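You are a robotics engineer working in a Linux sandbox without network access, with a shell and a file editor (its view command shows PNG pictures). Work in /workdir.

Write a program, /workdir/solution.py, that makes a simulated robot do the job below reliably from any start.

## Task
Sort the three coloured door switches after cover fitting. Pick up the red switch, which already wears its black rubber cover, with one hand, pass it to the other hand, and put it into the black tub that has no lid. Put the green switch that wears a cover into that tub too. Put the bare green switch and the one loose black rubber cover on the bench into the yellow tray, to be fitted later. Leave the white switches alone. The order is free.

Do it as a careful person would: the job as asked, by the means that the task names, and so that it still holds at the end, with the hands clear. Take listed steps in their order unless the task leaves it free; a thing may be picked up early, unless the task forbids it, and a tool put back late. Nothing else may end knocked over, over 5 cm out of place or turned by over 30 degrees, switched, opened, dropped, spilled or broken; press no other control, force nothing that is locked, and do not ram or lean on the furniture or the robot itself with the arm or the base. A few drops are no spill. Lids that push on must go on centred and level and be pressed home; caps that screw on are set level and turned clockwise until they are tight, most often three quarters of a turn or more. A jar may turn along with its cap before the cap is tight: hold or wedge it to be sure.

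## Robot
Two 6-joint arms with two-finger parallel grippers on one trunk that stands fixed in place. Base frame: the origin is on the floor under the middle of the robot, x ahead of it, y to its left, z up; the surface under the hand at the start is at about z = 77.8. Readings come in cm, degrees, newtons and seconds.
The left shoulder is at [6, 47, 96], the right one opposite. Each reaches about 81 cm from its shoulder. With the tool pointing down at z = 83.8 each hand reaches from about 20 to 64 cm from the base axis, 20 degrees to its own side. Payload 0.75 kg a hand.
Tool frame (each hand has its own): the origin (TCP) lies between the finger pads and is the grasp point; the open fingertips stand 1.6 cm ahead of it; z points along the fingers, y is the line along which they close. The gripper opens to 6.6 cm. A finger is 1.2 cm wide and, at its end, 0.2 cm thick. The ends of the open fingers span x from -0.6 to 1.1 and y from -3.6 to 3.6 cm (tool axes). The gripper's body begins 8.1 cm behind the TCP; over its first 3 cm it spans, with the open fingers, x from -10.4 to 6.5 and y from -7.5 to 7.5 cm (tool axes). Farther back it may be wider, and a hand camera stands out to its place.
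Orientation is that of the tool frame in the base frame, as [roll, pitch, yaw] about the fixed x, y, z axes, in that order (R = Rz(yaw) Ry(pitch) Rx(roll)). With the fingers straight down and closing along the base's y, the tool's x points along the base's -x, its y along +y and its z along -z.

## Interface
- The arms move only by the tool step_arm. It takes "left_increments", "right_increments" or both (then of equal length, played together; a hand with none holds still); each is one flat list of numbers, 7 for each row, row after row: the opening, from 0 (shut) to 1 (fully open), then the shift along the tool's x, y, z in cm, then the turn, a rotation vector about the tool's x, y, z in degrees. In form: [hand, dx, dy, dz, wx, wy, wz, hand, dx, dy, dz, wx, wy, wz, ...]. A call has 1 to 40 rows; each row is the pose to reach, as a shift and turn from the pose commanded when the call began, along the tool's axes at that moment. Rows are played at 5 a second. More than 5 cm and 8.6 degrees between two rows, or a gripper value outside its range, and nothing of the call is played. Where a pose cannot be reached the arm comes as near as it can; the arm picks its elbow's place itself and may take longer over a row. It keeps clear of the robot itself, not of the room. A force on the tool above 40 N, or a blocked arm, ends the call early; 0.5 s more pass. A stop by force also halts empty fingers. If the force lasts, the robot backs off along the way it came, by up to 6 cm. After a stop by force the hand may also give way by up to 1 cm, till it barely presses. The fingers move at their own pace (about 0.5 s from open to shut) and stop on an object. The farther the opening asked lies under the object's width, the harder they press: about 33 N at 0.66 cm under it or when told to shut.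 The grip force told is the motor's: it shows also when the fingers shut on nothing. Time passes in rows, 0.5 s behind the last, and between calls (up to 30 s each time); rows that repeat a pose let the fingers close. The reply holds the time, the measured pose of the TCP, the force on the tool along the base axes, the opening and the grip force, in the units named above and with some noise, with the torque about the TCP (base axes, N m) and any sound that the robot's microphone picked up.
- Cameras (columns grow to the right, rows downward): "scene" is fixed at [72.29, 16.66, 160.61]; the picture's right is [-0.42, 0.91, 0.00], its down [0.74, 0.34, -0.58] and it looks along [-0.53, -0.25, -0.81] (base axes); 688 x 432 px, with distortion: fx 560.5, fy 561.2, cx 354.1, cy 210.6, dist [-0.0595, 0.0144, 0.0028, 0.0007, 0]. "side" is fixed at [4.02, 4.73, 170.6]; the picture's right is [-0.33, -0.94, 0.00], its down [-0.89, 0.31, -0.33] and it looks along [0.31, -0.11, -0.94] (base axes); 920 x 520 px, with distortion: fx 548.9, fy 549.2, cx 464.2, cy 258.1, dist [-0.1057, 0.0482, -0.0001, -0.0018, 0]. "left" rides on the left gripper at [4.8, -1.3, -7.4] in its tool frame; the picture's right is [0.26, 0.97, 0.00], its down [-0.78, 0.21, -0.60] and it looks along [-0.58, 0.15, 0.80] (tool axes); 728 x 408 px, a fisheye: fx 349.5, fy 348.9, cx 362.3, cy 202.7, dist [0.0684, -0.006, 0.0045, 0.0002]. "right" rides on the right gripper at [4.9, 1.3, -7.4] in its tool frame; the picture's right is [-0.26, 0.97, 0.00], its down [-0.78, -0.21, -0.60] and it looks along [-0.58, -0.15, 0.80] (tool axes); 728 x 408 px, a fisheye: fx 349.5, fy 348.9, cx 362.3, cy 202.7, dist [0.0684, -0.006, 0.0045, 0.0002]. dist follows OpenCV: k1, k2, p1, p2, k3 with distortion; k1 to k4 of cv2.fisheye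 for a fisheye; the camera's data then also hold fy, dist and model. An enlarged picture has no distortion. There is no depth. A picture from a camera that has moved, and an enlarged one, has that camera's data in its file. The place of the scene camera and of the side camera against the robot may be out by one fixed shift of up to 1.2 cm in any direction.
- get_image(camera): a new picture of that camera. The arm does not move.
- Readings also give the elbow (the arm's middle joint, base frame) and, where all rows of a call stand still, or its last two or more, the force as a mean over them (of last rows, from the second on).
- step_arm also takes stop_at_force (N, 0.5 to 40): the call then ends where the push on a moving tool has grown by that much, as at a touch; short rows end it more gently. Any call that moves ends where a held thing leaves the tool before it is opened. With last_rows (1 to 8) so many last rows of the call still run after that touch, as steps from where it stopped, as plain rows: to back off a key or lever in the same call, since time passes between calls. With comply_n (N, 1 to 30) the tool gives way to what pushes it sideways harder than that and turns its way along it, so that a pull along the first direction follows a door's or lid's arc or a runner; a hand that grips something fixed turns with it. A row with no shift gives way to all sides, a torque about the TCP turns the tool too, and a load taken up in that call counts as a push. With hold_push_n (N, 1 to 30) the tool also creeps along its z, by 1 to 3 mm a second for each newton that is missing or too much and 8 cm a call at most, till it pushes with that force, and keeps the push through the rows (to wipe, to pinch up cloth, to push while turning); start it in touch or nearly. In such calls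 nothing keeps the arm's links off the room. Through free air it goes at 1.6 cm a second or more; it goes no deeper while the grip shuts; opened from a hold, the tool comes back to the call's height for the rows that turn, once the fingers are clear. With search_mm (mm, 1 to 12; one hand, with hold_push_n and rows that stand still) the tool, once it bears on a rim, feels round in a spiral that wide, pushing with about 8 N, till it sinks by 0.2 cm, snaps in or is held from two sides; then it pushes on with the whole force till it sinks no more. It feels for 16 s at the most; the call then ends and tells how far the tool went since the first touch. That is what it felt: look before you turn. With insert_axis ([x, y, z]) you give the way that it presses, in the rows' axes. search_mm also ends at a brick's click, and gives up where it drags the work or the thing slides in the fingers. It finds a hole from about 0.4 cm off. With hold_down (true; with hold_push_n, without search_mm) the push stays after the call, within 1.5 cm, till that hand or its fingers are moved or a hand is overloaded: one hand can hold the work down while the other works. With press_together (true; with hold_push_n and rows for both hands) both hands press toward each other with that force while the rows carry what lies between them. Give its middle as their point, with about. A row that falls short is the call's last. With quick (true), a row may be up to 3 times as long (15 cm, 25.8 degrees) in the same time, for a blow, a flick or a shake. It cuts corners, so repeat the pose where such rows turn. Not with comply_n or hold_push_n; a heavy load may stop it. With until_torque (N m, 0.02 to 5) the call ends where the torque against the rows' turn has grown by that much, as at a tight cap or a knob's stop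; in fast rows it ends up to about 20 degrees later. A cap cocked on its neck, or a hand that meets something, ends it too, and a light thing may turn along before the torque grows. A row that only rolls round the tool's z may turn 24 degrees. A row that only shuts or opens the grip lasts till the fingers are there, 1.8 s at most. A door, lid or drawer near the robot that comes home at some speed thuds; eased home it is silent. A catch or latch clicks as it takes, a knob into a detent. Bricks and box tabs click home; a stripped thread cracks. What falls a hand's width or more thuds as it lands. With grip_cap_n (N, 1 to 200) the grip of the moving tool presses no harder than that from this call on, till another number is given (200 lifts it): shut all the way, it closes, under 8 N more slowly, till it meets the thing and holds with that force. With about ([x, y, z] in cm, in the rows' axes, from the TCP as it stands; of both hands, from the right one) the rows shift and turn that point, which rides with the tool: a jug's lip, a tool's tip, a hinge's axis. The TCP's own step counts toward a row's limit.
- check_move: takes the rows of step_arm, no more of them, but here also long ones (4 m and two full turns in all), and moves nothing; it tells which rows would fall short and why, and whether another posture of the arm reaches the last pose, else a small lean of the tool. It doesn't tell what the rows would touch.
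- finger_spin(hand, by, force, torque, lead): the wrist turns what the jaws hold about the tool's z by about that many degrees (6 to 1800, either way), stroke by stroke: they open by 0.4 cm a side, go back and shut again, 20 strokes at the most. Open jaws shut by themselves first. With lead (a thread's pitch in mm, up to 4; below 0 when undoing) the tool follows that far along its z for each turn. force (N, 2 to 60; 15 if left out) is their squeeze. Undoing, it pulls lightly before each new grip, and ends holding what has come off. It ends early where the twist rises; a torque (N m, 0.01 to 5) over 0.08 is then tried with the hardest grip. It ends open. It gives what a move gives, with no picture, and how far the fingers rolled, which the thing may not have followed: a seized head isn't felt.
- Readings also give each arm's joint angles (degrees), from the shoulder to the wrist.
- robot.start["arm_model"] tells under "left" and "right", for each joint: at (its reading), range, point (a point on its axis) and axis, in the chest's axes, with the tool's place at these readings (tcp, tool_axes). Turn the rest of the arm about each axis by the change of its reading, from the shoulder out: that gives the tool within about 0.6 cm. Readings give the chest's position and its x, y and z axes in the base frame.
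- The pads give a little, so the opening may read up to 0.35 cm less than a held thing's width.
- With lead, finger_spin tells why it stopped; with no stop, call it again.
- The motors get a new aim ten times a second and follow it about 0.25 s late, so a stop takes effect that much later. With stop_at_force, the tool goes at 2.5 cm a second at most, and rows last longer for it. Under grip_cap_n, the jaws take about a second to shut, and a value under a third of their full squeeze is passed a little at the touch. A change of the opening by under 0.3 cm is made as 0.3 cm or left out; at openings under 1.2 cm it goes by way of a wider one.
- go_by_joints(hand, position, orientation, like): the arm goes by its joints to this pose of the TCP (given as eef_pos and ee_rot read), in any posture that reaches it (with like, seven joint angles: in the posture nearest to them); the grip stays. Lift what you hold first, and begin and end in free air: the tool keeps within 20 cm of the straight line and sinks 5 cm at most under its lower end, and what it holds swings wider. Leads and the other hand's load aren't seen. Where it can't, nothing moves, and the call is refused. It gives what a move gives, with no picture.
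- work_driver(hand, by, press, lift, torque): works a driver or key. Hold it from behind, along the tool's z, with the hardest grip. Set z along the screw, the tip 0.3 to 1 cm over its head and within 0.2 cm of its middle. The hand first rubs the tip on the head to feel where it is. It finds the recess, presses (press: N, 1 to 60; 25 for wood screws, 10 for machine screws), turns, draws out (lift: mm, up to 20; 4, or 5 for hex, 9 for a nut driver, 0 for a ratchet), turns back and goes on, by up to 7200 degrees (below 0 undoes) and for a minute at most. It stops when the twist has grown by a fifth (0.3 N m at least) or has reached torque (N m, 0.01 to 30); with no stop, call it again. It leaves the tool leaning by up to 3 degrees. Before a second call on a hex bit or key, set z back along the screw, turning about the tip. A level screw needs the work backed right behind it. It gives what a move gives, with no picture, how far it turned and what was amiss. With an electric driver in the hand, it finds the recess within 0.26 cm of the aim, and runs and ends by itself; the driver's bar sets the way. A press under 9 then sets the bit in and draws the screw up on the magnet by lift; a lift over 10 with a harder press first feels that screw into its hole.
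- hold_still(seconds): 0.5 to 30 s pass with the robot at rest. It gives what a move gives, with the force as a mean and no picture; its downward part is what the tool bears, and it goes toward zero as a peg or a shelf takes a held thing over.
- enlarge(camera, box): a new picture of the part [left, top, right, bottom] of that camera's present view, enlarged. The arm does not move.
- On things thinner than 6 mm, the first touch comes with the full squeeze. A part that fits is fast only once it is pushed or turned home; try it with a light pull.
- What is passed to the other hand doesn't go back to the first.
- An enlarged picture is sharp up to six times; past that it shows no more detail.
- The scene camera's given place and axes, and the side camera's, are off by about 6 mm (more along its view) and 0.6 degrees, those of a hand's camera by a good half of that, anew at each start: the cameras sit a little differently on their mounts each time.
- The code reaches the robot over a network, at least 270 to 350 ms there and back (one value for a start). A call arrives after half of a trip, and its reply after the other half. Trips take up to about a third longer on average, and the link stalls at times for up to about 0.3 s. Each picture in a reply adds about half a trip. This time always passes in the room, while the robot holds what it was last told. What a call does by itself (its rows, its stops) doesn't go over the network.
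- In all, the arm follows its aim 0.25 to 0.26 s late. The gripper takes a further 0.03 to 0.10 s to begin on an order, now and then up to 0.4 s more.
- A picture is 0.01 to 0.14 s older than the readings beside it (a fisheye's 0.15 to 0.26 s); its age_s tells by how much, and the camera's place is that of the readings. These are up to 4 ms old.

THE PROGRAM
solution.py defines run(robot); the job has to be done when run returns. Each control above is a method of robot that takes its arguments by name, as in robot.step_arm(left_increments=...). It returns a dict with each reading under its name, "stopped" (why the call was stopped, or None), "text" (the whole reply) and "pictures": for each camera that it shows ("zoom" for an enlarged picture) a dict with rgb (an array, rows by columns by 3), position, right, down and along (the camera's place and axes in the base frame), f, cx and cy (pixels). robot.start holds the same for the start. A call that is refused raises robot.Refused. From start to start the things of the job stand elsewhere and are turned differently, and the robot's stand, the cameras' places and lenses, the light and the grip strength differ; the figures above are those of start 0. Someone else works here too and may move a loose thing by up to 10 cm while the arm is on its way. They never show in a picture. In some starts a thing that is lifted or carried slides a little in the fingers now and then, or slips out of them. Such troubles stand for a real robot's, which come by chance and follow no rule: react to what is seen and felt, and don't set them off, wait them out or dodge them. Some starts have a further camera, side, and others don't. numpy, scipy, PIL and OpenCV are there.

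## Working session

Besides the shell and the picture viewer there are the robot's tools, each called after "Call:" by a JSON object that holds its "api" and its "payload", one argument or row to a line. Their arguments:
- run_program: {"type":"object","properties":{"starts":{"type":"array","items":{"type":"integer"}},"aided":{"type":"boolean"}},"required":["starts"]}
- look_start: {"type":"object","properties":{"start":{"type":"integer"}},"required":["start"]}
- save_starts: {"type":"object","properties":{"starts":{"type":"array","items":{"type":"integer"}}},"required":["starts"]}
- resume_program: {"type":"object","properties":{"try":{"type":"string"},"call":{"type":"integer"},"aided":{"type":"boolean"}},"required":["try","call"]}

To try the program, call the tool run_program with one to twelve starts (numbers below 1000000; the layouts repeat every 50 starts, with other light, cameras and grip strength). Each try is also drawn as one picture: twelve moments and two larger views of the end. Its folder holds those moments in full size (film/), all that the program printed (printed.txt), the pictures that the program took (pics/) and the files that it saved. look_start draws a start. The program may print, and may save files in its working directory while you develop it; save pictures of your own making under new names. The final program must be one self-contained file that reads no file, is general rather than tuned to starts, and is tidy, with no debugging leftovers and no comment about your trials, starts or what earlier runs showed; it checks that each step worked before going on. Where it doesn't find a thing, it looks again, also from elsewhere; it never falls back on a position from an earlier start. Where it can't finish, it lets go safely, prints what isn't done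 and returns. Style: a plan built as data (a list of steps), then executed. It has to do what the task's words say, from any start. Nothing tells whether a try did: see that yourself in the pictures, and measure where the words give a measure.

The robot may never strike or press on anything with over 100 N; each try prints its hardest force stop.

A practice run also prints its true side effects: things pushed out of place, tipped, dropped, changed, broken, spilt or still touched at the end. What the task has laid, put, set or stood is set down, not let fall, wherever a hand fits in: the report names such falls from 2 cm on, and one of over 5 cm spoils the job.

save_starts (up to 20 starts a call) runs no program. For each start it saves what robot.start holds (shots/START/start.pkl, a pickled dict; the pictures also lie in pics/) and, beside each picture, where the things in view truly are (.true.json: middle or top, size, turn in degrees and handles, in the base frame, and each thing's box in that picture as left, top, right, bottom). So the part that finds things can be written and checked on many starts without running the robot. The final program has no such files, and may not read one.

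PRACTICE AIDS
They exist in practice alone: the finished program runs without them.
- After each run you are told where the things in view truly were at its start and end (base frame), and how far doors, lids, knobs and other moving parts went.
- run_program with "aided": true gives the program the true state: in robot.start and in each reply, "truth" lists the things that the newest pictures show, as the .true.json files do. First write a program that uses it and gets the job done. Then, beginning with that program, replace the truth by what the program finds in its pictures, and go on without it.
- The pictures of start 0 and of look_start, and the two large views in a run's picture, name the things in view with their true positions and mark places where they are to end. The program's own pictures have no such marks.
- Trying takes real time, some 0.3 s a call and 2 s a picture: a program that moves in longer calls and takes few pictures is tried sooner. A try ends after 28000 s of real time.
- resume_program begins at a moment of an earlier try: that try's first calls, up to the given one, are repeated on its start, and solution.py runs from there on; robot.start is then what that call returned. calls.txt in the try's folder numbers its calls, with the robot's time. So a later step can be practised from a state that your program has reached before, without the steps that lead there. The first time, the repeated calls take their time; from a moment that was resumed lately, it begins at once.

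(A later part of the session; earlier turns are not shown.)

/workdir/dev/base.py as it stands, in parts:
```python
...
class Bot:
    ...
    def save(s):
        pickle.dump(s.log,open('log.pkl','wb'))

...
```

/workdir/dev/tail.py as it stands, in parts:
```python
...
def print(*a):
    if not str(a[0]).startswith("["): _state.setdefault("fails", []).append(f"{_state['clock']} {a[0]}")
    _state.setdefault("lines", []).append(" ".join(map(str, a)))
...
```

Call:
{"api": "run_program", "payload": {
  "starts": [81040,82141,83243,84344,85446,86547,87649,88705,89813,90930]
}}

```text
start 81040: the program ran to its end; ended at 367 s after 185 calls; force stops 0; side effects: none; picture: runs/025_start81040/film.png
truly, at the start (base frame, cm): red master switch middle [36.1, -18.4, 78.9], turned -90.0 degrees; upper black tub middle [45.5, 0.9, 81.1], turned -90.0 degrees; green master switch middle [45.1, -16.4, 78.9], turned -90.0 degrees; green master switch middle [31.2, 10.6, 78.6], turned -90.0 degrees; yellow rework tray middle [41.7, 27.4, 80.0], turned -17.0 degrees; rubber cover middle [30.0, 0.6, 78.6], turned -90.0 degrees; cover's boot middle [33.4, -17.0, 78.9], slid to 0.0 (shut 0.0, open 0.4); rubber cover middle [34.4, -18.4, 78.9], turned -90.0 degrees; switch plunger middle [29.3, 12.0, 78.7], slid to 0.0 (shut 0.0, open 0.8); cover's boot middle [42.4, -15.0, 78.9], slid to 0.0 (shut 0.0, open 0.4); rubber cover middle [43.4, -16.4, 78.9], turned -90.0 degrees; cover's boot middle [30.0, 2.0, 79.6], slid to 0.0 (shut 0.0, open 0.4); bare door switch middle [58.3, -27.1, 78.8], turned 70.0 degrees; bare door switch middle [59.9, -28.7, 80.8], turned 90.0 degrees; switch plunger middle [56.5, -32.6, 78.9], slid to 0.0 (shut 0.0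, open 0.8); bare door switch middle [61.2, -24.7, 78.8], turned -75.0 degrees
truly, at the end (base frame, cm): red master switch middle [47.5, 5.9, 80.3], turned -12.0 degrees; upper black tub middle [45.4, 1.0, 81.1], turned -90.0 degrees; green master switch middle [44.9, 0.7, 79.3], turned -95.0 degrees; green master switch middle [45.2, 26.0, 79.0], turned -35.0 degrees; yellow rework tray middle [41.7, 27.6, 80.0], turned -17.0 degrees; rubber cover middle [39.2, 29.3, 79.0], turned -119.0 degrees; cover's boot middle [39.9, 30.5, 80.0], slid to 0.0 (shut 0.0, open 0.4); switch plunger middle [42.9, 25.2, 79.1], slid to 0.0 (shut 0.0, open 0.8); bare door switch middle [55.4, -36.8, 79.8], turned -52.0 degrees; switch plunger middle [56.5, -32.6, 78.9], slid to 0.0 (shut 0.0, open 0.8); bare door switch middle [57.5, -35.1, 78.8], turned 169.0 degrees; bare door switch middle [58.7, -31.7, 78.8], turned 75.0 degrees; switch plunger middle [58.5, -37.3, 78.9], slid to 0.0 (shut 0.0, open 0.8); switch plunger middle [60.5, -36.6, 81.1], slid to 0.01 (shut 0.0, open 0.8); bare door switch middle [59.9, -28.7, 80.8], turned 90.0 degrees; bare door switch middle [59.2, -33.1, 80.2], turned -103.0 degrees
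truly, parts that move: cover's boot slides from 0 (shut) to 4 (open) mm: 0 at the start, 0 to 0.3 on the way, 0 at the end; switch plunger slides from 0 (shut) to 8 (open) mm: 0 at the start, 0 to 0.1 on the way, 0.1 at the end
All four parts are sorted.

start 82141: the program ran to its end; ended at 392 s after 192 calls; force stops 0; side effects: none; picture: runs/025_start82141/film.png
truly, at the start (base frame, cm): red master switch middle [36.1, -13.4, 78.9], turned -90.0 degrees; upper black tub middle [45.5, 5.9, 81.1], turned -90.0 degrees; green master switch middle [45.1, -11.4, 78.9], turned -90.0 degrees; green master switch middle [31.2, 15.6, 78.6], turned -90.0 degrees; yellow rework tray middle [41.1, 33.0, 80.0], turned 163.0 degrees; rubber cover middle [30.0, 5.6, 78.6], turned -90.0 degrees; switch plunger middle [29.3, 17.0, 78.7], slid to 0.0 (shut 0.0, open 0.8); cover's boot middle [33.4, -12.0, 78.9], slid to 0.0 (shut 0.0, open 0.4); rubber cover middle [34.4, -13.4, 78.9], turned -90.0 degrees; cover's boot middle [30.0, 7.0, 79.6], slid to 0.0 (shut 0.0, open 0.4); cover's boot middle [42.4, -10.0, 78.9], slid to 0.0 (shut 0.0, open 0.4); rubber cover middle [43.4, -11.4, 78.9], turned -90.0 degrees; bare door switch middle [58.3, -22.1, 78.8], turned 70.0 degrees; switch plunger middle [56.5, -27.6, 78.9], slid to 0.0 (shut 0.0, open 0.8); bare door switch middle [59.9, -23.7, 80.8], turned 90.0 degrees; bare door switch middle [55.4, -31.8, 79.8], turned -52.0 degrees
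truly, at the end (base frame, cm): red master switch middle [47.2, 7.9, 79.0], turned -69.0 degrees; upper black tub middle [45.5, 5.4, 81.1], turned -88.0 degrees; green master switch middle [40.9, 6.2, 79.2], turned 127.0 degrees; green master switch middle [44.0, 32.2, 79.0], turned -26.0 degrees; yellow rework tray middle [40.9, 33.0, 80.0], turned 163.0 degrees; rubber cover middle [38.3, 34.3, 79.0], turned -118.0 degrees; cover's boot middle [38.9, 35.5, 80.0], slid to 0.0 (shut 0.0, open 0.4); switch plunger middle [41.9, 31.1, 79.1], slid to 0.0 (shut 0.0, open 0.8); bare door switch middle [55.4, -31.8, 79.8], turned -52.0 degrees; switch plunger middle [56.5, -27.6, 78.9], slid to 0.0 (shut 0.0, open 0.8); bare door switch middle [57.5, -30.1, 78.8], turned 169.0 degrees; bare door switch middle [58.7, -26.7, 78.8], turned 75.0 degrees; bare door switch middle [59.8, -35.1, 80.5], turned -63.0 degrees; cover's boot middle [47.3, 7.4, 82.0], slid to 0.0 (shut 0.0, open 0.4); rubber cover middle [42.3, 7.3, 79.2], turned 127.0 degrees; bare door switch middle [62.2, -33.7, 81.1], turned -64.0 degrees
truly, parts that move: switch plunger slides from 0 (shut) to 8 (open) mm: 0 at the start, 0 to 0.1 on the way, 0 at the end; cover's boot slides from 0 (shut) to 4 (open) mm: 0 at the start, 0 to 0 on the way, 0 at the end
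All four parts are sorted.

start 83243: the program ran to its end; ended at 382 s after 189 calls; force stops 0; side effects: none; picture: runs/025_start83243/film.png
truly, at the start (base frame, cm): red master switch middle [36.1, -18.4, 78.9], turned -90.0 degrees; upper black tub middle [45.5, 0.9, 81.1], turned -90.0 degrees; green master switch middle [45.1, -16.4, 78.9], turned -90.0 degrees; green master switch middle [31.2, 10.6, 78.6], turned -90.0 degrees; yellow rework tray middle [39.9, 23.8, 80.0], turned 11.0 degrees; rubber cover middle [30.0, 0.6, 78.6], turned -90.0 degrees; switch plunger middle [29.3, 12.0, 78.7], slid to 0.0 (shut 0.0, open 0.8); cover's boot middle [30.0, 2.0, 79.6], slid to 0.0 (shut 0.0, open 0.4); cover's boot middle [33.4, -17.0, 78.9], slid to 0.0 (shut 0.0, open 0.4); rubber cover middle [34.4, -18.4, 78.9], turned -90.0 degrees; cover's boot middle [42.4, -15.0, 78.9], slid to 0.0 (shut 0.0, open 0.4); rubber cover middle [43.4, -16.4, 78.9], turned -90.0 degrees; switch plunger middle [64.2, 1.9, 78.9], slid to 0.0 (shut 0.0, open 0.8); bare door switch middle [65.3, 4.0, 78.8], turned 7.0 degrees
truly, at the end (base frame, cm): red master switch middle [38.4, -1.7, 80.3], turned -67.0 degrees; upper black tub middle [45.4, 0.9, 81.1], turned -90.0 degrees; green master switch middle [44.8, 2.1, 79.3], turned -93.0 degrees; green master switch middle [37.2, 22.7, 79.0], turned -156.0 degrees; yellow rework tray middle [40.0, 24.0, 80.0], turned 11.0 degrees; rubber cover middle [43.2, 23.8, 79.0], turned -93.0 degrees; switch plunger middle [37.6, 25.1, 79.1], slid to 0.0 (shut 0.0, open 0.8); cover's boot middle [43.2, 25.2, 80.0], slid to 0.0 (shut 0.0, open 0.4); switch plunger middle [53.5, -36.3, 78.6], slid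 to 0.01 (shut 0.0, open 0.8); bare door switch middle [55.4, -36.8, 79.8], turned -52.0 degrees; switch plunger middle [56.5, -32.6, 78.9], slid to 0.0 (shut 0.0, open 0.8); bare door switch middle [57.5, -35.1, 78.8], turned 169.0 degrees; bare door switch middle [58.7, -31.7, 78.8], turned 75.0 degrees; switch plunger middle [59.9, -38.3, 81.0], slid to 0.0 (shut 0.0, open 0.8); switch plunger middle [60.5, -36.6, 81.1], slid to 0.01 (shut 0.0, open 0.8); bare door switch middle [59.9, -28.7, 80.8], turned 90.0 degrees
truly, parts that move: switch plunger slides from 0 (shut) to 8 (open) mm: 0 at the start, 0 to 0.1 on the way, 0.1 at the end; cover's boot slides from 0 (shut) to 4 (open) mm: 0 at the start, 0 to 0.2 on the way, 0 at the end
All four parts are sorted.

start 84344: the program ran to its end; ended at 367 s after 186 calls; force stops 0; side effects: none; picture: runs/025_start84344/film.png
truly, at the start (base frame, cm): red master switch middle [36.1, -23.4, 78.9], turned -90.0 degrees; upper black tub middle [45.5, -4.1, 81.1], turned -90.0 degrees; green master switch middle [45.1, -21.4, 78.9], turned -90.0 degrees; green master switch middle [31.2, 5.6, 78.6], turned -90.0 degrees; yellow rework tray middle [33.4, 22.3, 80.0], turned -30.0 degrees; rubber cover middle [30.0, -4.4, 78.6], turned -90.0 degrees; switch plunger middle [29.3, 7.0, 78.7], slid to 0.0 (shut 0.0, open 0.8); cover's boot middle [30.0, -3.0, 79.6], slid to 0.0 (shut 0.0, open 0.4); cover's boot middle [33.4, -22.0, 78.9], slid to 0.0 (shut 0.0, open 0.4); rubber cover middle [34.4, -23.4, 78.9], turned -90.0 degrees; cover's boot middle [42.4, -20.0, 78.9], slid to 0.0 (shut 0.0, open 0.4); rubber cover middle [43.4, -21.4, 78.9], turned -90.0 degrees; switch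 plunger middle [64.2, -3.1, 78.9], slid to 0.0 (shut 0.0, open 0.8); bare door switch middle [65.3, -1.0, 78.8], turned 7.0 degrees; rubber cover middle [64.8, 33.9, 79.2], turned -140.0 degrees; covered door switch middle [63.8, 35.2, 78.9], turned -140.0 degrees
truly, at the end (base frame, cm): red master switch middle [47.0, -3.5, 79.2], turned -55.0 degrees; upper black tub middle [45.4, -4.2, 81.1], turned -90.0 degrees; green master switch middle [43.9, -4.4, 79.1], turned -97.0 degrees; green master switch middle [35.6, 19.3, 79.0], turned -37.0 degrees; yellow rework tray middle [33.4, 22.2, 80.0], turned -30.0 degrees; rubber cover middle [30.8, 23.4, 79.0], turned -124.0 degrees; cover's boot middle [31.5, 24.6, 80.0], slid to 0.0 (shut 0.0, open 0.4); switch plunger middle [33.3, 18.6, 79.1], slid to 0.0 (shut 0.0, open 0.8); bare door switch middle [55.4, -41.8, 79.8], turned -52.0 degrees; switch plunger middle [56.5, -37.6, 78.9], slid to 0.0 (shut 0.0, open 0.8); bare door switch middle [58.7, -36.7, 78.8], turned 75.0 degrees; bare door switch middle [59.9, -33.7, 80.8], turned 90.0 degrees; bare door switch middle [57.5, -40.1, 78.8], turned 169.0 degrees; bare door switch middle [58.3, -32.1, 78.8], turned 70.0 degrees; bare door switch middle [59.2, -38.1, 80.2], turned -103.0 degrees; switch plunger middle [60.5, -41.6, 81.1], slid to 0.01 (shut 0.0, open 0.8)
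truly, parts that move: switch plunger slides from 0 (shut) to 8 (open) mm: 0 at the start, 0 to 0.1 on the way, 0.1 at the end; cover's boot slides from 0 (shut) to 4 (open) mm: 0 at the start, 0 to 0 on the way, 0 at the end
All four parts are sorted.

start 85446: the program ran to its end; ended at 386 s after 181 calls; force stops 0; side effects: none; picture: runs/025_start85446/film.png
truly, at the start (base frame, cm): red master switch middle [36.1, -18.4, 78.9], turned -90.0 degrees; upper black tub middle [45.5, 0.9, 81.1], turned -90.0 degrees; green master switch middle [45.1, -16.4, 78.9], turned -90.0 degrees; green master switch middle [31.2, 10.6, 78.6], turned -90.0 degrees; yellow rework tray middle [37.9, 28.9, 80.0], turned -68.0 degrees; rubber cover middle [30.0, 0.6, 78.6], turned -90.0 degrees; cover's boot middle [33.4, -17.0, 78.9], slid to 0.0 (shut 0.0, open 0.4); rubber cover middle [34.4, -18.4, 78.9], turned -90.0 degrees; switch plunger middle [29.3, 12.0, 78.7], slid to 0.0 (shut 0.0, open 0.8); cover's boot middle [30.0, 2.0, 79.6], slid to 0.0 (shut 0.0, open 0.4); cover's boot middle [42.4, -15.0, 78.9], slid to 0.0 (shut 0.0, open 0.4); rubber cover middle [43.4, -16.4, 78.9], turned -90.0 degrees
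truly, at the end (base frame, cm): red master switch middle [47.9, 4.7, 80.6], turned -6.0 degrees; upper black tub middle [45.5, 1.0, 81.1], turned -91.0 degrees; green master switch middle [44.9, 1.0, 79.3], turned -94.0 degrees; green master switch middle [37.0, 31.2, 79.0], turned -97.0 degrees; yellow rework tray middle [37.8, 28.9, 80.0], turned -68.0 degrees; rubber cover middle [39.0, 25.8, 79.0], turned -148.0 degrees; switch plunger middle [35.2, 32.8, 79.1], slid to 0.0 (shut 0.0, open 0.8); cover's boot middle [40.2, 26.6, 80.0], slid to 0.0 (shut 0.0, open 0.4); bare door switch middle [55.4, -36.9, 79.8], turned -52.0 degrees; bare door switch middle [57.5, -35.2, 78.8], turned 169.0 degrees; bare door switch middle [58.7, -31.8, 78.8], turned 75.0 degrees; bare door switch middle [59.2, -33.1, 80.2], turned -103.0 degrees; bare door switch middle [59.9, -28.8, 80.8], turned 90.0 degrees; bare door switch middle [59.8, -40.1, 80.5], turned -63.0 degrees; bare door switch middle [58.3, -27.1, 78.8], turned 70.0 degrees; bare door switch middle [62.1, -37.9, 83.2], turned 157.0 degrees
truly, parts that move: cover's boot slides from 0 (shut) to 4 (open) mm: 0 at the start, 0 to 0.3 on the way, 0 at the end; switch plunger slides from 0 (shut) to 8 (open) mm: 0 at the start, 0 to 0.1 on the way, 0 at the end
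All four parts are sorted.

start 86547: the program ran to its end; ended at 374 s after 181 calls; force stops 0; side effects: none; picture: runs/025_start86547/film.png
truly, at the start (base frame, cm): red master switch middle [36.1, -18.4, 78.9], turned -90.0 degrees; upper black tub middle [45.5, 0.9, 81.1], turned -90.0 degrees; green master switch middle [45.1, -16.4, 78.9], turned -90.0 degrees; green master switch middle [31.2, 10.6, 78.6], turned -90.0 degrees; yellow rework tray middle [40.7, 28.1, 80.0], turned 100.0 degrees; rubber cover middle [30.0, 0.6, 78.6], turned -90.0 degrees; switch plunger middle [29.3, 12.0, 78.7], slid to 0.0 (shut 0.0, open 0.8); cover's boot middle [33.4, -17.0, 78.9], slid to 0.0 (shut 0.0, open 0.4); rubber cover middle [34.4, -18.4, 78.9], turned -90.0 degrees; cover's boot middle [30.0, 2.0, 79.6], slid to 0.0 (shut 0.0, open 0.4); cover's boot middle [42.4, -15.0, 78.9], slid to 0.0 (shut 0.0, open 0.4); rubber cover middle [43.4, -16.4, 78.9], turned -90.0 degrees; bare door switch middle [58.3, -27.1, 78.8], turned 70.0 degrees; bare door switch middle [59.9, -28.7, 80.8], turned 90.0 degrees; bare door switch middle [61.2, -24.7, 78.8], turned -75.0 degrees; bare door switch middle [62.0, -26.5, 80.1], turned 102.0 degrees
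truly, at the end (base frame, cm): red master switch middle [48.9, 5.7, 80.6], turned -35.0 degrees; upper black tub middle [45.7, 1.1, 81.1], turned -90.0 degrees; green master switch middle [44.9, 0.9, 79.3], turned -94.0 degrees; green master switch middle [42.1, 25.6, 79.0], turned -63.0 degrees; yellow rework tray middle [41.0, 27.7, 80.0], turned 100.0 degrees; rubber cover middle [39.5, 31.0, 79.0], turned 0.0 degrees; cover's boot middle [38.1, 31.0, 80.0], slid to 0.0 (shut 0.0, open 0.4); switch plunger middle [39.7, 25.9, 79.1], slid to 0.0 (shut 0.0, open 0.8); bare door switch middle [55.4, -36.8, 79.8], turned -52.0 degrees; bare door switch middle [57.5, -35.1, 78.8], turned 169.0 degrees; bare door switch middle [58.7, -31.7, 78.8], turned 75.0 degrees; bare door switch middle [59.9, -28.7, 80.8], turned 90.0 degrees; bare door switch middle [59.2, -33.1, 80.2], turned -103.0 degrees; bare door switch middle [58.3, -27.1, 78.8], turned 70.0 degrees; bare door switch middle [59.8, -40.1, 80.5], turned -63.0 degrees; bare door switch middle [62.1, -37.8, 83.2], turned 157.0 degrees
truly, parts that move: switch plunger slides from 0 (shut) to 8 (open) mm: 0 at the start, 0 to 0.1 on the way, 0 at the end; cover's boot slides from 0 (shut) to 4 (open) mm: 0 at the start, 0 to 0.3 on the way, 0 at the end
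All four parts are sorted.

start 87649: the program ran to its end; ended at 375 s after 187 calls; force stops 0; side effects: none; picture: runs/025_start87649/film.png
truly, at the start (base frame, cm): red master switch middle [36.1, -13.4, 78.9], turned -90.0 degrees; upper black tub middle [45.5, 5.9, 81.1], turned -90.0 degrees; green master switch middle [45.1, -11.4, 78.9], turned -90.0 degrees; green master switch middle [31.2, 15.6, 78.6], turned -90.0 degrees; yellow rework tray middle [38.2, 34.1, 80.0], turned -22.0 degrees; rubber cover middle [30.0, 5.6, 78.6], turned -90.0 degrees; cover's boot middle [33.4, -12.0, 78.9], slid to 0.0 (shut 0.0, open 0.4); rubber cover middle [34.4, -13.4, 78.9], turned -90.0 degrees; cover's boot middle [42.4, -10.0, 78.9], slid to 0.0 (shut 0.0, open 0.4); rubber cover middle [43.4, -11.4, 78.9], turned -90.0 degrees; cover's boot middle [30.0, 7.0, 79.6], slid to 0.0 (shut 0.0, open 0.4); switch plunger middle [29.3, 17.0, 78.7], slid to 0.0 (shut 0.0, open 0.8); bare door switch middle [58.3, -22.1, 78.8], turned 70.0 degrees; bare door switch middle [59.9, -23.8, 80.8], turned 90.0 degrees; bare door switch middle [61.2, -19.7, 78.8], turned -75.0 degrees; rubber cover middle [64.9, 43.9, 79.2], turned -140.0 degrees
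truly, at the end (base frame, cm): red master switch middle [47.8, 8.1, 79.1], turned -96.0 degrees; upper black tub middle [45.4, 6.0, 81.1], turned -90.0 degrees; green master switch middle [40.9, 7.0, 79.2], turned 88.0 degrees; green master switch middle [41.1, 32.2, 79.0], turned -36.0 degrees; yellow rework tray middle [38.4, 34.2, 80.0], turned -22.0 degrees; rubber cover middle [35.6, 35.1, 79.0], turned -122.0 degrees; cover's boot middle [36.3, 36.3, 80.0], slid to 0.0 (shut 0.0, open 0.4); switch plunger middle [38.9, 31.4, 79.1], slid to 0.0 (shut 0.0, open 0.8); bare door switch middle [55.4, -31.9, 79.8], turned -52.0 degrees; switch plunger middle [56.5, -27.6, 78.9], slid to 0.0 (shut 0.0, open 0.8); bare door switch middle [57.5, -30.2, 78.8], turned 169.0 degrees; bare door switch middle [58.7, -26.8, 78.8], turned 75.0 degrees; bare door switch middle [59.8, -35.1, 80.5], turned -63.0 degrees; bare door switch middle [62.2, -33.7, 81.1], turned -64.0 degrees; bare door switch middle [62.1, -32.9, 83.2], turned 157.0 degrees; bare door switch middle [59.2, -28.1, 80.2], turned -103.0 degrees
truly, parts that move: cover's boot slides from 0 (shut) to 4 (open) mm: 0 at the start, 0 to 0 on the way, 0 at the end; switch plunger slides from 0 (shut) to 8 (open) mm: 0 at the start, 0 to 0.1 on the way, 0 at the end
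All four parts are sorted.

start 88705: the program ran to its end; ended at 385 s after 191 calls; force stops 0; side effects: none; picture: runs/025_start88705/film.png
truly, at the start (base frame, cm): red master switch middle [41.1, -18.4, 78.9], turned -90.0 degrees; upper black tub middle [50.5, 0.9, 81.1], turned -90.0 degrees; green master switch middle [50.1, -16.4, 78.9], turned -90.0 degrees; green master switch middle [36.2, 10.6, 78.6], turned -90.0 degrees; yellow rework tray middle [44.5, 28.6, 80.0], turned -148.0 degrees; rubber cover middle [35.0, 0.6, 78.6], turned -90.0 degrees; rubber cover middle [39.4, -18.4, 78.9], turned -90.0 degrees; switch plunger middle [34.3, 12.0, 78.7], slid to 0.0 (shut 0.0, open 0.8); cover's boot middle [35.0, 2.0, 79.6], slid to 0.0 (shut 0.0, open 0.4); rubber cover middle [48.4, -16.4, 78.9], turned -90.0 degrees
truly, at the end (base frame, cm): red master switch middle [51.7, 3.2, 80.6], turned -56.0 degrees; upper black tub middle [50.1, 0.7, 81.1], turned -88.0 degrees; green master switch middle [46.5, -0.3, 79.0], turned 89.0 degrees; green master switch middle [41.4, 28.5, 79.0], turned -161.0 degrees; yellow rework tray middle [44.8, 29.0, 80.0], turned -148.0 degrees; rubber cover middle [48.3, 29.2, 79.0], turned -65.0 degrees; switch plunger middle [42.1, 30.8, 79.1], slid to 0.0 (shut 0.0, open 0.8); cover's boot middle [47.7, 30.5, 80.0], slid to 0.0 (shut 0.0, open 0.4); bare door switch middle [60.4, -36.8, 79.8], turned -52.0 degrees; bare door switch middle [62.5, -35.1, 78.8], turned 169.0 degrees; bare door switch middle [63.7, -31.7, 78.8], turned 75.0 degrees; bare door switch middle [64.9, -28.7, 80.8], turned 90.0 degrees; bare door switch middle [64.2, -33.1, 80.2], turned -103.0 degrees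; bare door switch middle [63.3, -27.1, 78.8], turned 70.0 degrees; bare door switch middle [64.8, -40.1, 80.5], turned -63.0 degrees
truly, parts that move: switch plunger slides from 0 (shut) to 8 (open) mm: 0 at the start, 0 to 0.1 on the way, 0 at the end; cover's boot slides from 0 (shut) to 4 (open) mm: 0 at the start, 0 to 0.3 on the way, 0 at the end
All four parts are sorted.

start 89813: the program ran to its end; ended at 399 s after 192 calls; force stops 0; side effects: none; picture: runs/025_start89813/film.png
truly, at the start (base frame, cm): red master switch middle [41.1, -18.4, 78.9], turned -90.0 degrees; upper black tub middle [50.5, 0.9, 81.1], turned -90.0 degrees; green master switch middle [50.1, -16.4, 78.9], turned -90.0 degrees; green master switch middle [36.2, 10.6, 78.6], turned -90.0 degrees; yellow rework tray middle [38.0, 27.1, 80.0], turned 118.0 degrees; rubber cover middle [35.0, 0.6, 78.6], turned -90.0 degrees; cover's boot middle [38.4, -17.0, 78.9], slid to 0.0 (shut 0.0, open 0.4); rubber cover middle [39.4, -18.4, 78.9], turned -90.0 degrees; cover's boot middle [35.0, 2.0, 79.6], slid to 0.0 (shut 0.0, open 0.4); switch plunger middle [34.3, 12.0, 78.7], slid to 0.0 (shut 0.0, open 0.8); rubber cover middle [48.4, -16.4, 78.9], turned -90.0 degrees; bare door switch middle [63.3, -27.1, 78.8], turned 70.0 degrees; bare door switch middle [64.9, -28.7, 80.8], turned 90.0 degrees; bare door switch middle [60.4, -36.8, 79.8], turned -52.0 degrees; bare door switch middle [66.2, -24.7, 78.8], turned -75.0 degrees; bare door switch middle [63.7, -31.7, 78.8], turned 75.0 degrees
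truly, at the end (base frame, cm): red master switch middle [50.5, 3.6, 80.4], turned -33.0 degrees; upper black tub middle [50.4, 0.9, 81.1], turned -90.0 degrees; green master switch middle [47.8, 4.2, 79.2], turned 0.0 degrees; green master switch middle [40.7, 25.4, 79.0], turned -49.0 degrees; yellow rework tray middle [38.4, 26.8, 80.0], turned 118.0 degrees; rubber cover middle [36.2, 29.6, 79.0], turned -149.0 degrees; cover's boot middle [37.4, 30.3, 80.0], slid to 0.0 (shut 0.0, open 0.4); switch plunger middle [38.3, 25.2, 79.1], slid to 0.0 (shut 0.0, open 0.8); bare door switch middle [60.4, -36.8, 79.8], turned -52.0 degrees; bare door switch middle [62.5, -35.1, 78.8], turned 169.0 degrees; bare door switch middle [63.7, -31.7, 78.8], turned 75.0 degrees; bare door switch middle [64.9, -28.7, 80.8], turned 90.0 degrees; bare door switch middle [64.2, -33.1, 80.2], turned -103.0 degrees; bare door switch middle [63.3, -27.1, 78.8], turned 70.0 degrees; bare door switch middle [64.8, -40.1, 80.5], turned -63.0 degrees; bare door switch middle [67.2, -38.7, 81.1], turned -64.0 degrees
truly, parts that move: cover's boot slides from 0 (shut) to 4 (open) mm: 0 at the start, 0 to 0.2 on the way, 0 at the end; switch plunger slides from 0 (shut) to 8 (open) mm: 0 at the start, 0 to 0.1 on the way, 0 at the end
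All four parts are sorted.

start 90930: the program ran to its end; ended at 410 s after 187 calls; force stops 0; side effects: none; picture: runs/025_start90930/film.png
truly, at the start (base frame, cm): red master switch middle [36.1, -23.4, 78.9], turned -90.0 degrees; upper black tub middle [45.5, -4.1, 81.1], turned -90.0 degrees; green master switch middle [45.1, -21.4, 78.9], turned -90.0 degrees; green master switch middle [31.2, 5.6, 78.6], turned -90.0 degrees; yellow rework tray middle [34.8, 19.0, 80.0], turned -101.0 degrees; rubber cover middle [30.0, -4.4, 78.6], turned -90.0 degrees; rubber cover middle [34.4, -23.4, 78.9], turned -90.0 degrees; cover's boot middle [42.4, -20.0, 78.9], slid to 0.0 (shut 0.0, open 0.4); cover's boot middle [33.4, -22.0, 78.9], slid to 0.0 (shut 0.0, open 0.4); rubber cover middle [43.4, -21.4, 78.9], turned -90.0 degrees; switch plunger middle [29.3, 7.0, 78.7], slid to 0.0 (shut 0.0, open 0.8); cover's boot middle [30.0, -3.0, 79.6], slid to 0.0 (shut 0.0, open 0.4); bare door switch middle [58.3, -32.1, 78.8], turned 70.0 degrees; bare door switch middle [59.9, -33.7, 80.8], turned 90.0 degrees; switch plunger middle [56.5, -37.6, 78.9], slid to 0.0 (shut 0.0, open 0.8); bare door switch middle [62.0, -31.5, 80.1], turned 102.0 degrees
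truly, at the end (base frame, cm): red master switch middle [46.1, -2.4, 79.2], turned -35.0 degrees; upper black tub middle [45.6, -4.1, 81.1], turned -90.0 degrees; green master switch middle [41.9, -5.0, 79.1], turned 179.0 degrees; green master switch middle [35.6, 23.4, 79.0], turned 1.0 degrees; yellow rework tray middle [35.2, 19.5, 80.0], turned -101.0 degrees; rubber cover middle [34.5, 16.6, 79.0], turned -3.0 degrees; switch plunger middle [34.2, 21.4, 79.1], slid to 0.0 (shut 0.0, open 0.8); cover's boot middle [33.1, 16.7, 80.0], slid to 0.0 (shut 0.0, open 0.4); bare door switch middle [55.4, -41.8, 79.8], turned -52.0 degrees; switch plunger middle [56.5, -37.6, 78.9], slid to 0.0 (shut 0.0, open 0.8); bare door switch middle [58.7, -36.7, 78.8], turned 75.0 degrees; bare door switch middle [59.9, -33.7, 80.8], turned 90.0 degrees; bare door switch middle [57.5, -40.1, 78.8], turned 169.0 degrees; bare door switch middle [58.3, -32.1, 78.8], turned 70.0 degrees; bare door switch middle [59.2, -38.1, 80.2], turned -103.0 degrees; bare door switch middle [61.0, -37.9, 81.3], turned 101.0 degrees
truly, parts that move: cover's boot slides from 0 (shut) to 4 (open) mm: 0 at the start, 0 to 0 on the way, 0 at the end; switch plunger slides from 0 (shut) to 8 (open) mm: 0 at the start, 0 to 0.1 on the way, 0 at the end
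All four parts are sorted.
```

```bash
cd /workdir && python - <<'E'
import numpy as np
# start: (tub start, tub end+turn, red, covered green, tray start, tray end+turn, bare green, cover)
R={
81040:((45.5,.9),(45.4,1.0,-90),(47.5,5.9,80.3),(44.9,.7,79.3),(41.7,27.4),(41.7,27.6,-17),(45.2,26.0,79.0),(39.2,29.3,79.0)),
82141:((45.5,5.9),(45.5,5.4,-88),(47.2,7.9,79.0),(40.9,6.2,79.2),(41.1,33.0),(40.9,33.0,163),(44.0,32.2,79.0),(38.3,34.3,79.0)),
83243:((45.5,.9),(45.4,.9,-90),(38.4,-1.7,80.3),(44.8,2.1,79.3),(39.9,23.8),(40.0,24.0,11),(37.2,22.7,79.0),(43.2,23.8,79.0)),
84344:((45.5,-4.1),(45.4,-4.2,-90),(47.0,-3.5,79.2),(43.9,-4.4,79.1),(33.4,22.3),(33.4,22.2,-30),(35.6,19.3,79.0),(30.8,23.4,79.0)),
85446:((45.5,.9),(45.5,1.0,-91),(47.9,4.7,80.6),(44.9,1.0,79.3),(37.9,28.9),(37.8,28.9,-68),(37.0,31.2,79.0),(39.0,25.8,79.0)),
86547:((45.5,.9),(45.7,1.1,-90),(48.9,5.7,80.6),(44.9,.9,79.3),(40.7,28.1),(41.0,27.7,100),(42.1,25.6,79.0),(39.5,31.0,79.0)),
87649:((45.5,5.9),(45.4,6.0,-90),(47.8,8.1,79.1),(40.9,7.0,79.2),(38.2,34.1),(38.4,34.2,-22),(41.1,32.2,79.0),(35.6,35.1,79.0)),
88705:((50.5,.9),(50.1,.7,-88),(51.7,3.2,80.6),(46.5,-.3,79.0),(44.5,28.6),(44.8,29.0,-148),(41.4,28.5,79.0),(48.3,29.2,79.0)),
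89813:((50.5,.9),(50.4,.9,-90),(50.5,3.6,80.4),(47.8,4.2,79.2),(38.0,27.1),(38.4,26.8,118),(40.7,25.4,79.0),(36.2,29.6,79.0)),
90930:((45.5,-4.1),(45.6,-4.1,-90),(46.1,-2.4,79.2),(41.9,-5.0,79.1),(34.8,19.0),(35.2,19.5,-101),(35.6,23.4,79.0),(34.5,16.6,79.0))}
def depth(c,half,extra,p):
    a=np.radians(c[2]+extra); d=np.array(p[:2])-c[:2]
    l=np.array([d@[np.cos(a),np.sin(a)],d@[-np.sin(a),np.cos(a)]])
    return (np.array(half)-abs(l)).min()
for s,(t0,t,r,g,y0,y,b,c) in R.items():
    print(s,'inside rim: red %.1f green %.1f bare %.1f cover %.1f'%(depth(t,(9.45,7.25),90,r),depth(t,(9.45,7.25),90,g),depth(y,(8.5,6),0,b),depth(y,(8.5,6),0,c)),
      '| moved: tub %.1f tray %.1f'%(np.hypot(*np.subtract(t[:2],t0)),np.hypot(*np.subtract(y[:2],y0))))
E
for d in runs/025_*; do echo $d $(cat $d/printed.txt) $(ls $d/film | tail -1); done; tail -62 runs/025_start81040/calls.txt | cut -c1-150; ls runs/025_start81040/pics | grep png | tail -32 | tr '\n' ' '
```

```text
81040 inside rim: red 2.3 green 7.0 bare 4.7 cover 5.1 | moved: tub 0.1 tray 0.2
82141 inside rim: red 4.8 green 4.9 bare 5.3 cover 5.5 | moved: tub 0.5 tray 0.2
83243 inside rim: red 2.4 green 6.0 bare 5.3 cover 5.2 | moved: tub 0.1 tray 0.2
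84344 inside rim: red 6.5 green 7.0 bare 4.6 cover 5.6 | moved: tub 0.1 tray 0.1
85446 inside rim: red 3.5 green 7.2 bare 5.9 cover 5.2 | moved: tub 0.1 tray 0.1
86547 inside rim: red 2.7 green 7.0 bare 5.3 cover 5.0 | moved: tub 0.3 tray 0.5
87649 inside rim: red 5.2 green 4.9 bare 5.2 cover 5.6 | moved: tub 0.1 tray 0.2
88705 inside rim: red 4.8 green 5.8 bare 4.6 cover 4.3 | moved: tub 0.4 tray 0.5
89813 inside rim: red 4.5 green 3.9 bare 4.6 cover 5.0 | moved: tub 0.1 tray 0.5
90930 inside rim: red 5.6 green 5.7 bare 4.6 cover 5.5 | moved: tub 0.1 tray 0.6
runs/025_start81040 All four parts are sorted. 11_367s.png
runs/025_start82141 All four parts are sorted. 11_392s.png
runs/025_start83243 All four parts are sorted. 11_382s.png
runs/025_start84344 All four parts are sorted. 11_367s.png
runs/025_start85446 All four parts are sorted. 11_386s.png
runs/025_start86547 All four parts are sorted. 11_374s.png
runs/025_start87649 All four parts are sorted. 11_375s.png
runs/025_start88705 All four parts are sorted. 11_385s.png
runs/025_start89813 All four parts are sorted. 11_399s.png
runs/025_start90930 All four parts are sorted. 11_410s.png
124 237.0 s enlarge
125 240.7 s step_arm
126 248.4 s step_arm
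127 248.8 s get_image
128 249.3 s enlarge
129 254.3 s step_arm
130 256.2 s step_arm
131 258.3 s step_arm
132 259.7 s step_arm
133 260.0 s enlarge
134 262.9 s step_arm
135 263.2 s enlarge
136 266.3 s step_arm
137 266.6 s enlarge
138 268.7 s step_arm
139 270.9 s step_arm
140 272.3 s step_arm
141 275.2 s step_arm
142 275.6 s enlarge
143 281.4 s step_arm
144 282.8 s step_arm
145 289.5 s step_arm
146 290.9 s step_arm
147 291.2 s enlarge
148 294.8 s step_arm
149 295.1 s enlarge
150 297.8 s step_arm
151 298.1 s enlarge
152 300.9 s step_arm
153 301.3 s enlarge
154 303.1 s step_arm
155 305.4 s step_arm
156 306.8 s step_arm
157 308.4 s step_arm
158 311.9 s step_arm
159 319.6 s step_arm
160 322.2 s step_arm
161 322.6 s enlarge
162 333.5 s step_arm
163 335.4 s step_arm
164 335.7 s enlarge
165 336.5 s get_image
166 337.1 s get_image
167 340.4 s step_arm
168 342.3 s step_arm
169 344.1 s step_arm
170 345.7 s step_arm
171 346.9 s step_arm
172 348.4 s step_arm
173 350.2 s step_arm
174 352.5 s step_arm
175 360.1 s step_arm
176 360.5 s get_image
177 361.1 s get_image
178 361.6 s get_image
179 362.3 s get_image
180 362.8 s get_image
181 363.4 s get_image
182 364.0 s get_image
183 364.6 s enlarge
184 366.3 s get_image
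185 366.9 s get_image
130_zoom.png 131_scene.png 132_right.png 146_scene.png 147_scene.png 148_scene.png 149_scene.png 150_zoom.png 153_right.png 154_zoom.png 160_zoom.png 163_zoom.png 165_zoom.png 170_zoom.png 176_zoom.png 178_zoom.png 181_zoom.png 183_zoom.png 192_zoom.png 195_zoom.png 196_scene.png 197_left.png 208_scene.png 209_scene.png 210_side.png 211_scene.png 212_scene.png 213_scene.png 214_scene.png 215_zoom.png 216_scene.png 217_scene.png 
```

```bash
cd /workdir && python - <<'E'
import glob, json, os
from PIL import Image, ImageDraw
ds=sorted(glob.glob('runs/025_*'))
print(Image.open(sorted(glob.glob(ds[0]+'/film/*'))[-1]).size)
ends=Image.new('RGB',(4*500,3*320)); hands=Image.new('RGB',(5*390,2*390))
for i,d in enumerate(ds):
    im=Image.open(sorted(glob.glob(d+'/film/*'))[-1]).convert('RGB'); im.thumbnail((500,320)); ImageDraw.Draw(im).text((5,5),d[-5:],fill='red')
    ends.paste(im,(500*(i%4),320*(i//4)))
    z=sorted(glob.glob(d+'/pics/*_zoom.png'))
    # the taker's last close view before it grips: the third zoom from the end, before the last hand view
    last_hand=max(int(os.path.basename(p)[:3]) for p in glob.glob(d+'/pics/*_left.png')+glob.glob(d+'/pics/*_right.png'))
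    z=[p for p in z if int(os.path.basename(p)[:3])<last_hand]
    im=Image.open(z[-3]).convert('RGB').resize((390,390)); ImageDraw.Draw(im).text((5,5),d[-5:]+' '+os.path.basename(z[-3]),fill='yellow')
    hands.paste(im,(390*(i%5),390*(i//5)))
ends.save('view/ends025.png'); hands.save('view/hands025.png')
E
```

```text
(640, 400)
```

View /workdir/view/ends025.png

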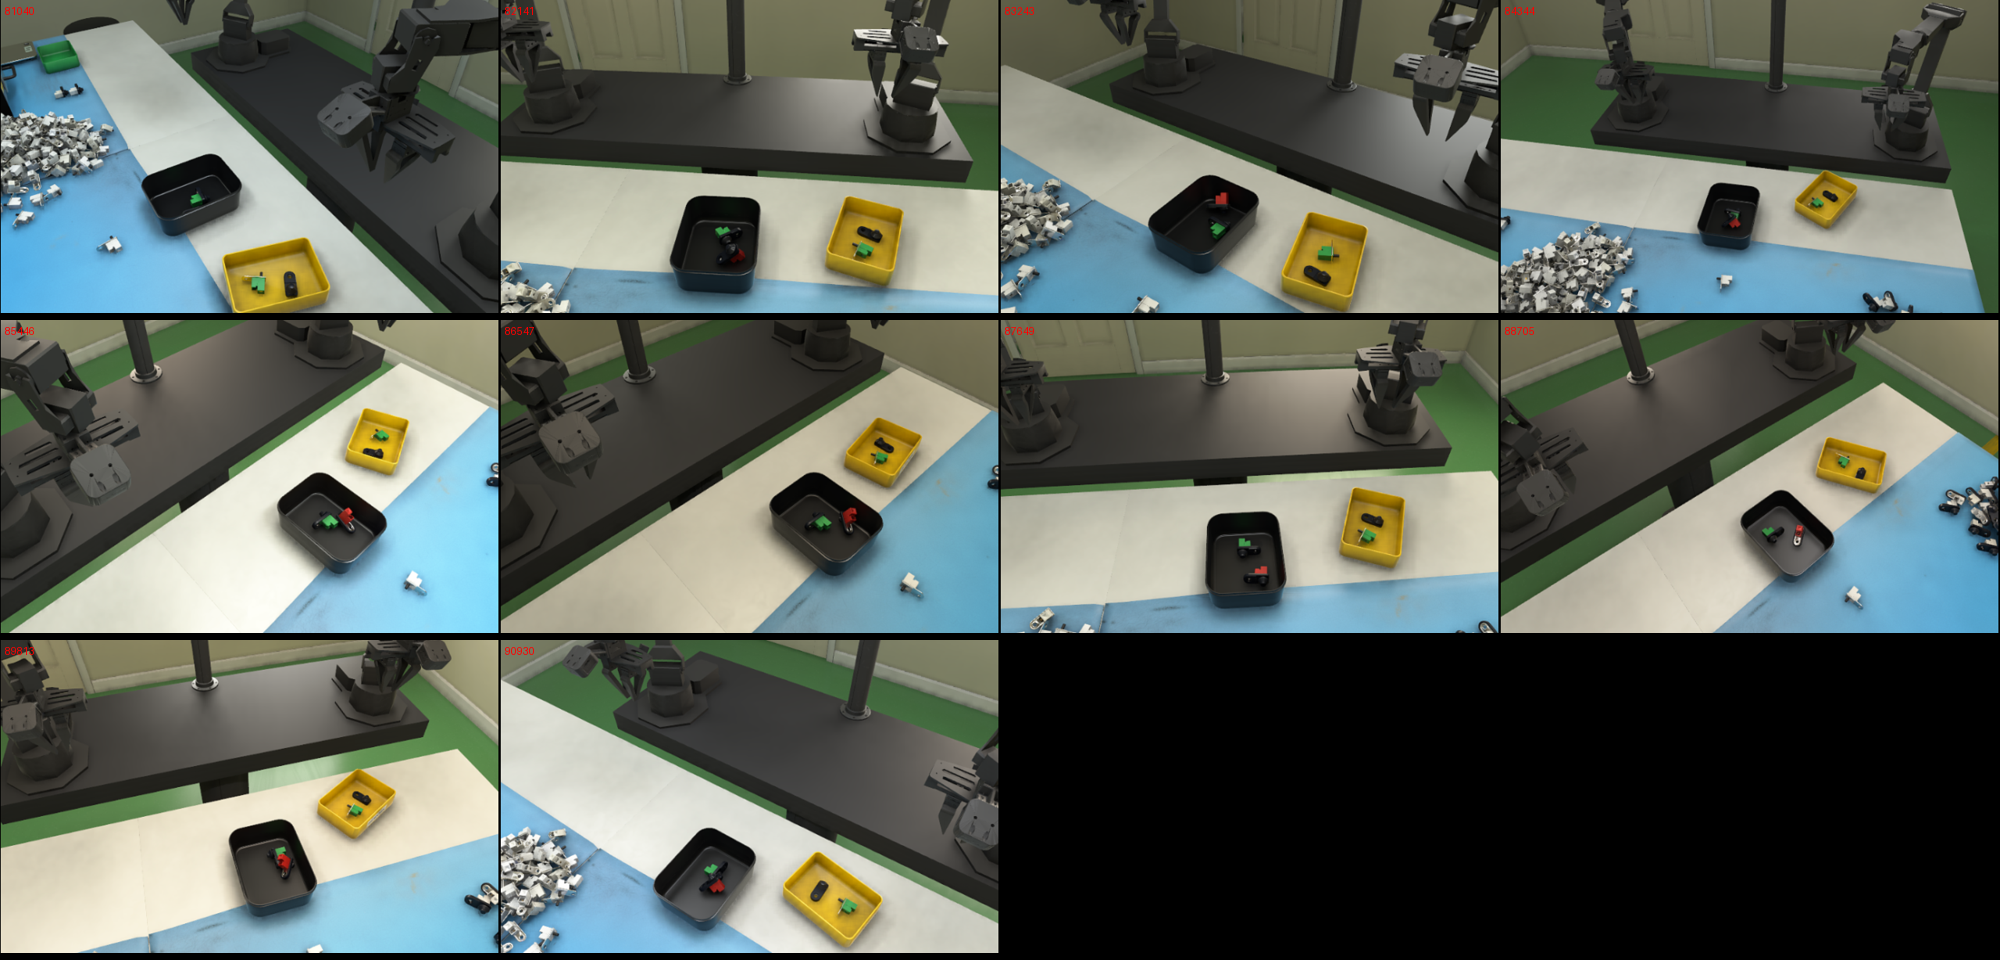

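View /workdir/view/hands025.png

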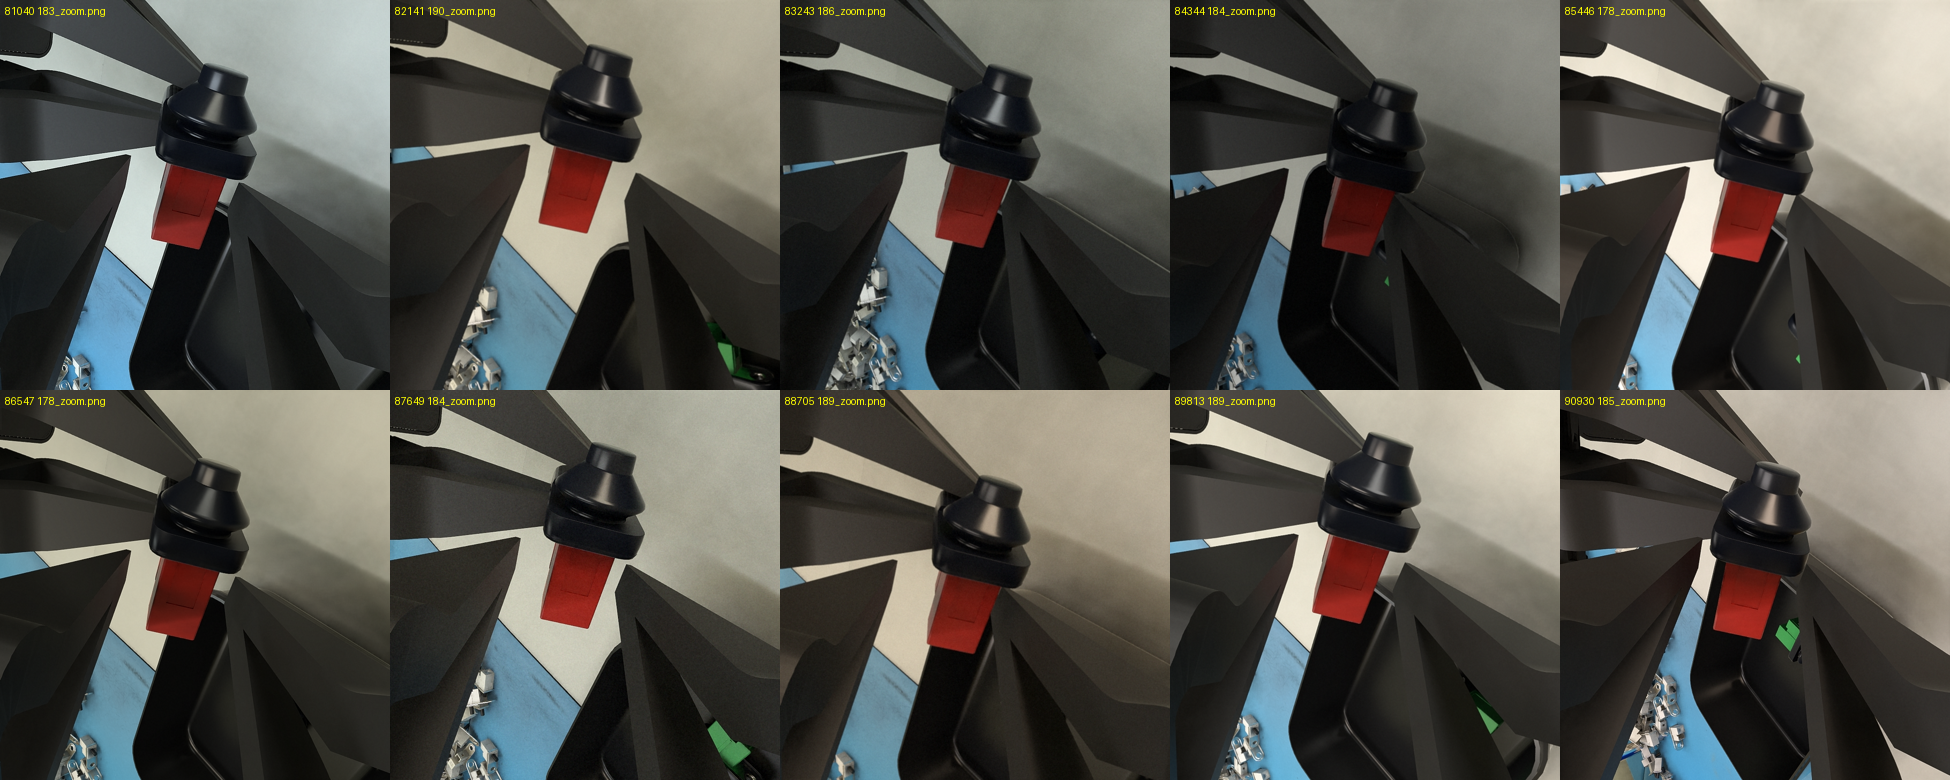

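View /workdir/runs/025_start81040/pics/210_side.png

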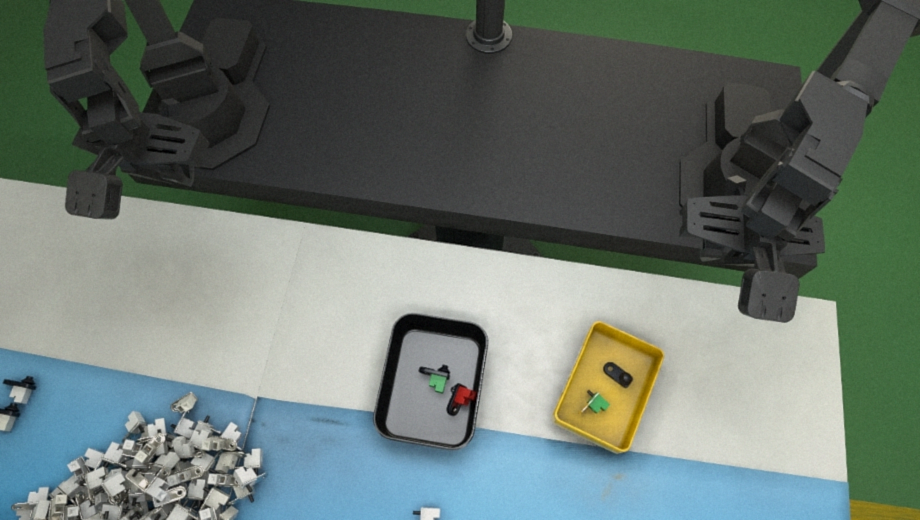

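```bash
cd /workdir && cp solution.py dev/final_candidate.py && md5sum solution.py runs/025_start*/solution.py | cut -c1-32 | sort | uniq -c; python -m py_compile solution.py && echo compiles; grep -nE "open\(|pickle|truth|trace|imwrite|\.save\(|TODO|debug" solution.py; grep -n "print(" solution.py; grep -nE "#.*(start [0-9]|trial|run [0-9]|earlier run)" solution.py; awk 'length>100' solution.py | wc -l; sed -n 1,30p solution.py
```

```text
     11 89abc604a1aa5970942f3e75169683f2
compiles
1183:                print(f"{step.action} {step.part or ''}: {setback}")
1200:                print(f"{action.__name__}: {setback}")
1406:                print(f"the {part} has come to lie in the {step.container} and is left there")
1534:        print(f"NOT DONE: {step.action} {step.part or ''}")
1536:        print("All four parts are sorted.")
0
"""Sort the three coloured door switches and the loose rubber cover.

The job is a list of steps (build_plan) that Job.execute works through. Things are found by their
colour and then measured by fitting their outline in the hand cameras, so every grasp is aimed
relative to the fingers and not by the arm's readings alone. Units are cm and degrees; a pose is a
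4 x 4 matrix, in the base frame unless its name says otherwise.
"""
import copy
import functools
import itertools
from collections import Counter, defaultdict, namedtuple

import cv2
import numpy as np
from numpy.linalg import inv, norm
from scipy.ndimage import map_coordinates
from scipy.spatial import ConvexHull, cKDTree
from scipy.spatial.transform import Rotation

BENCH_Z = 77.8
WORK_AREA = ((21.0, 60.0), (-46.0, 50.0))  # x and y limits within which things are sought
X, Y, Z = np.eye(3)
FINGERS_DOWN = np.diag([-1.0, 1.0, -1.0])


class Failed(Exception):
    """A step did not work; the message says what was seen or felt."""


# ---------------------------------------------------------------- geometry
```

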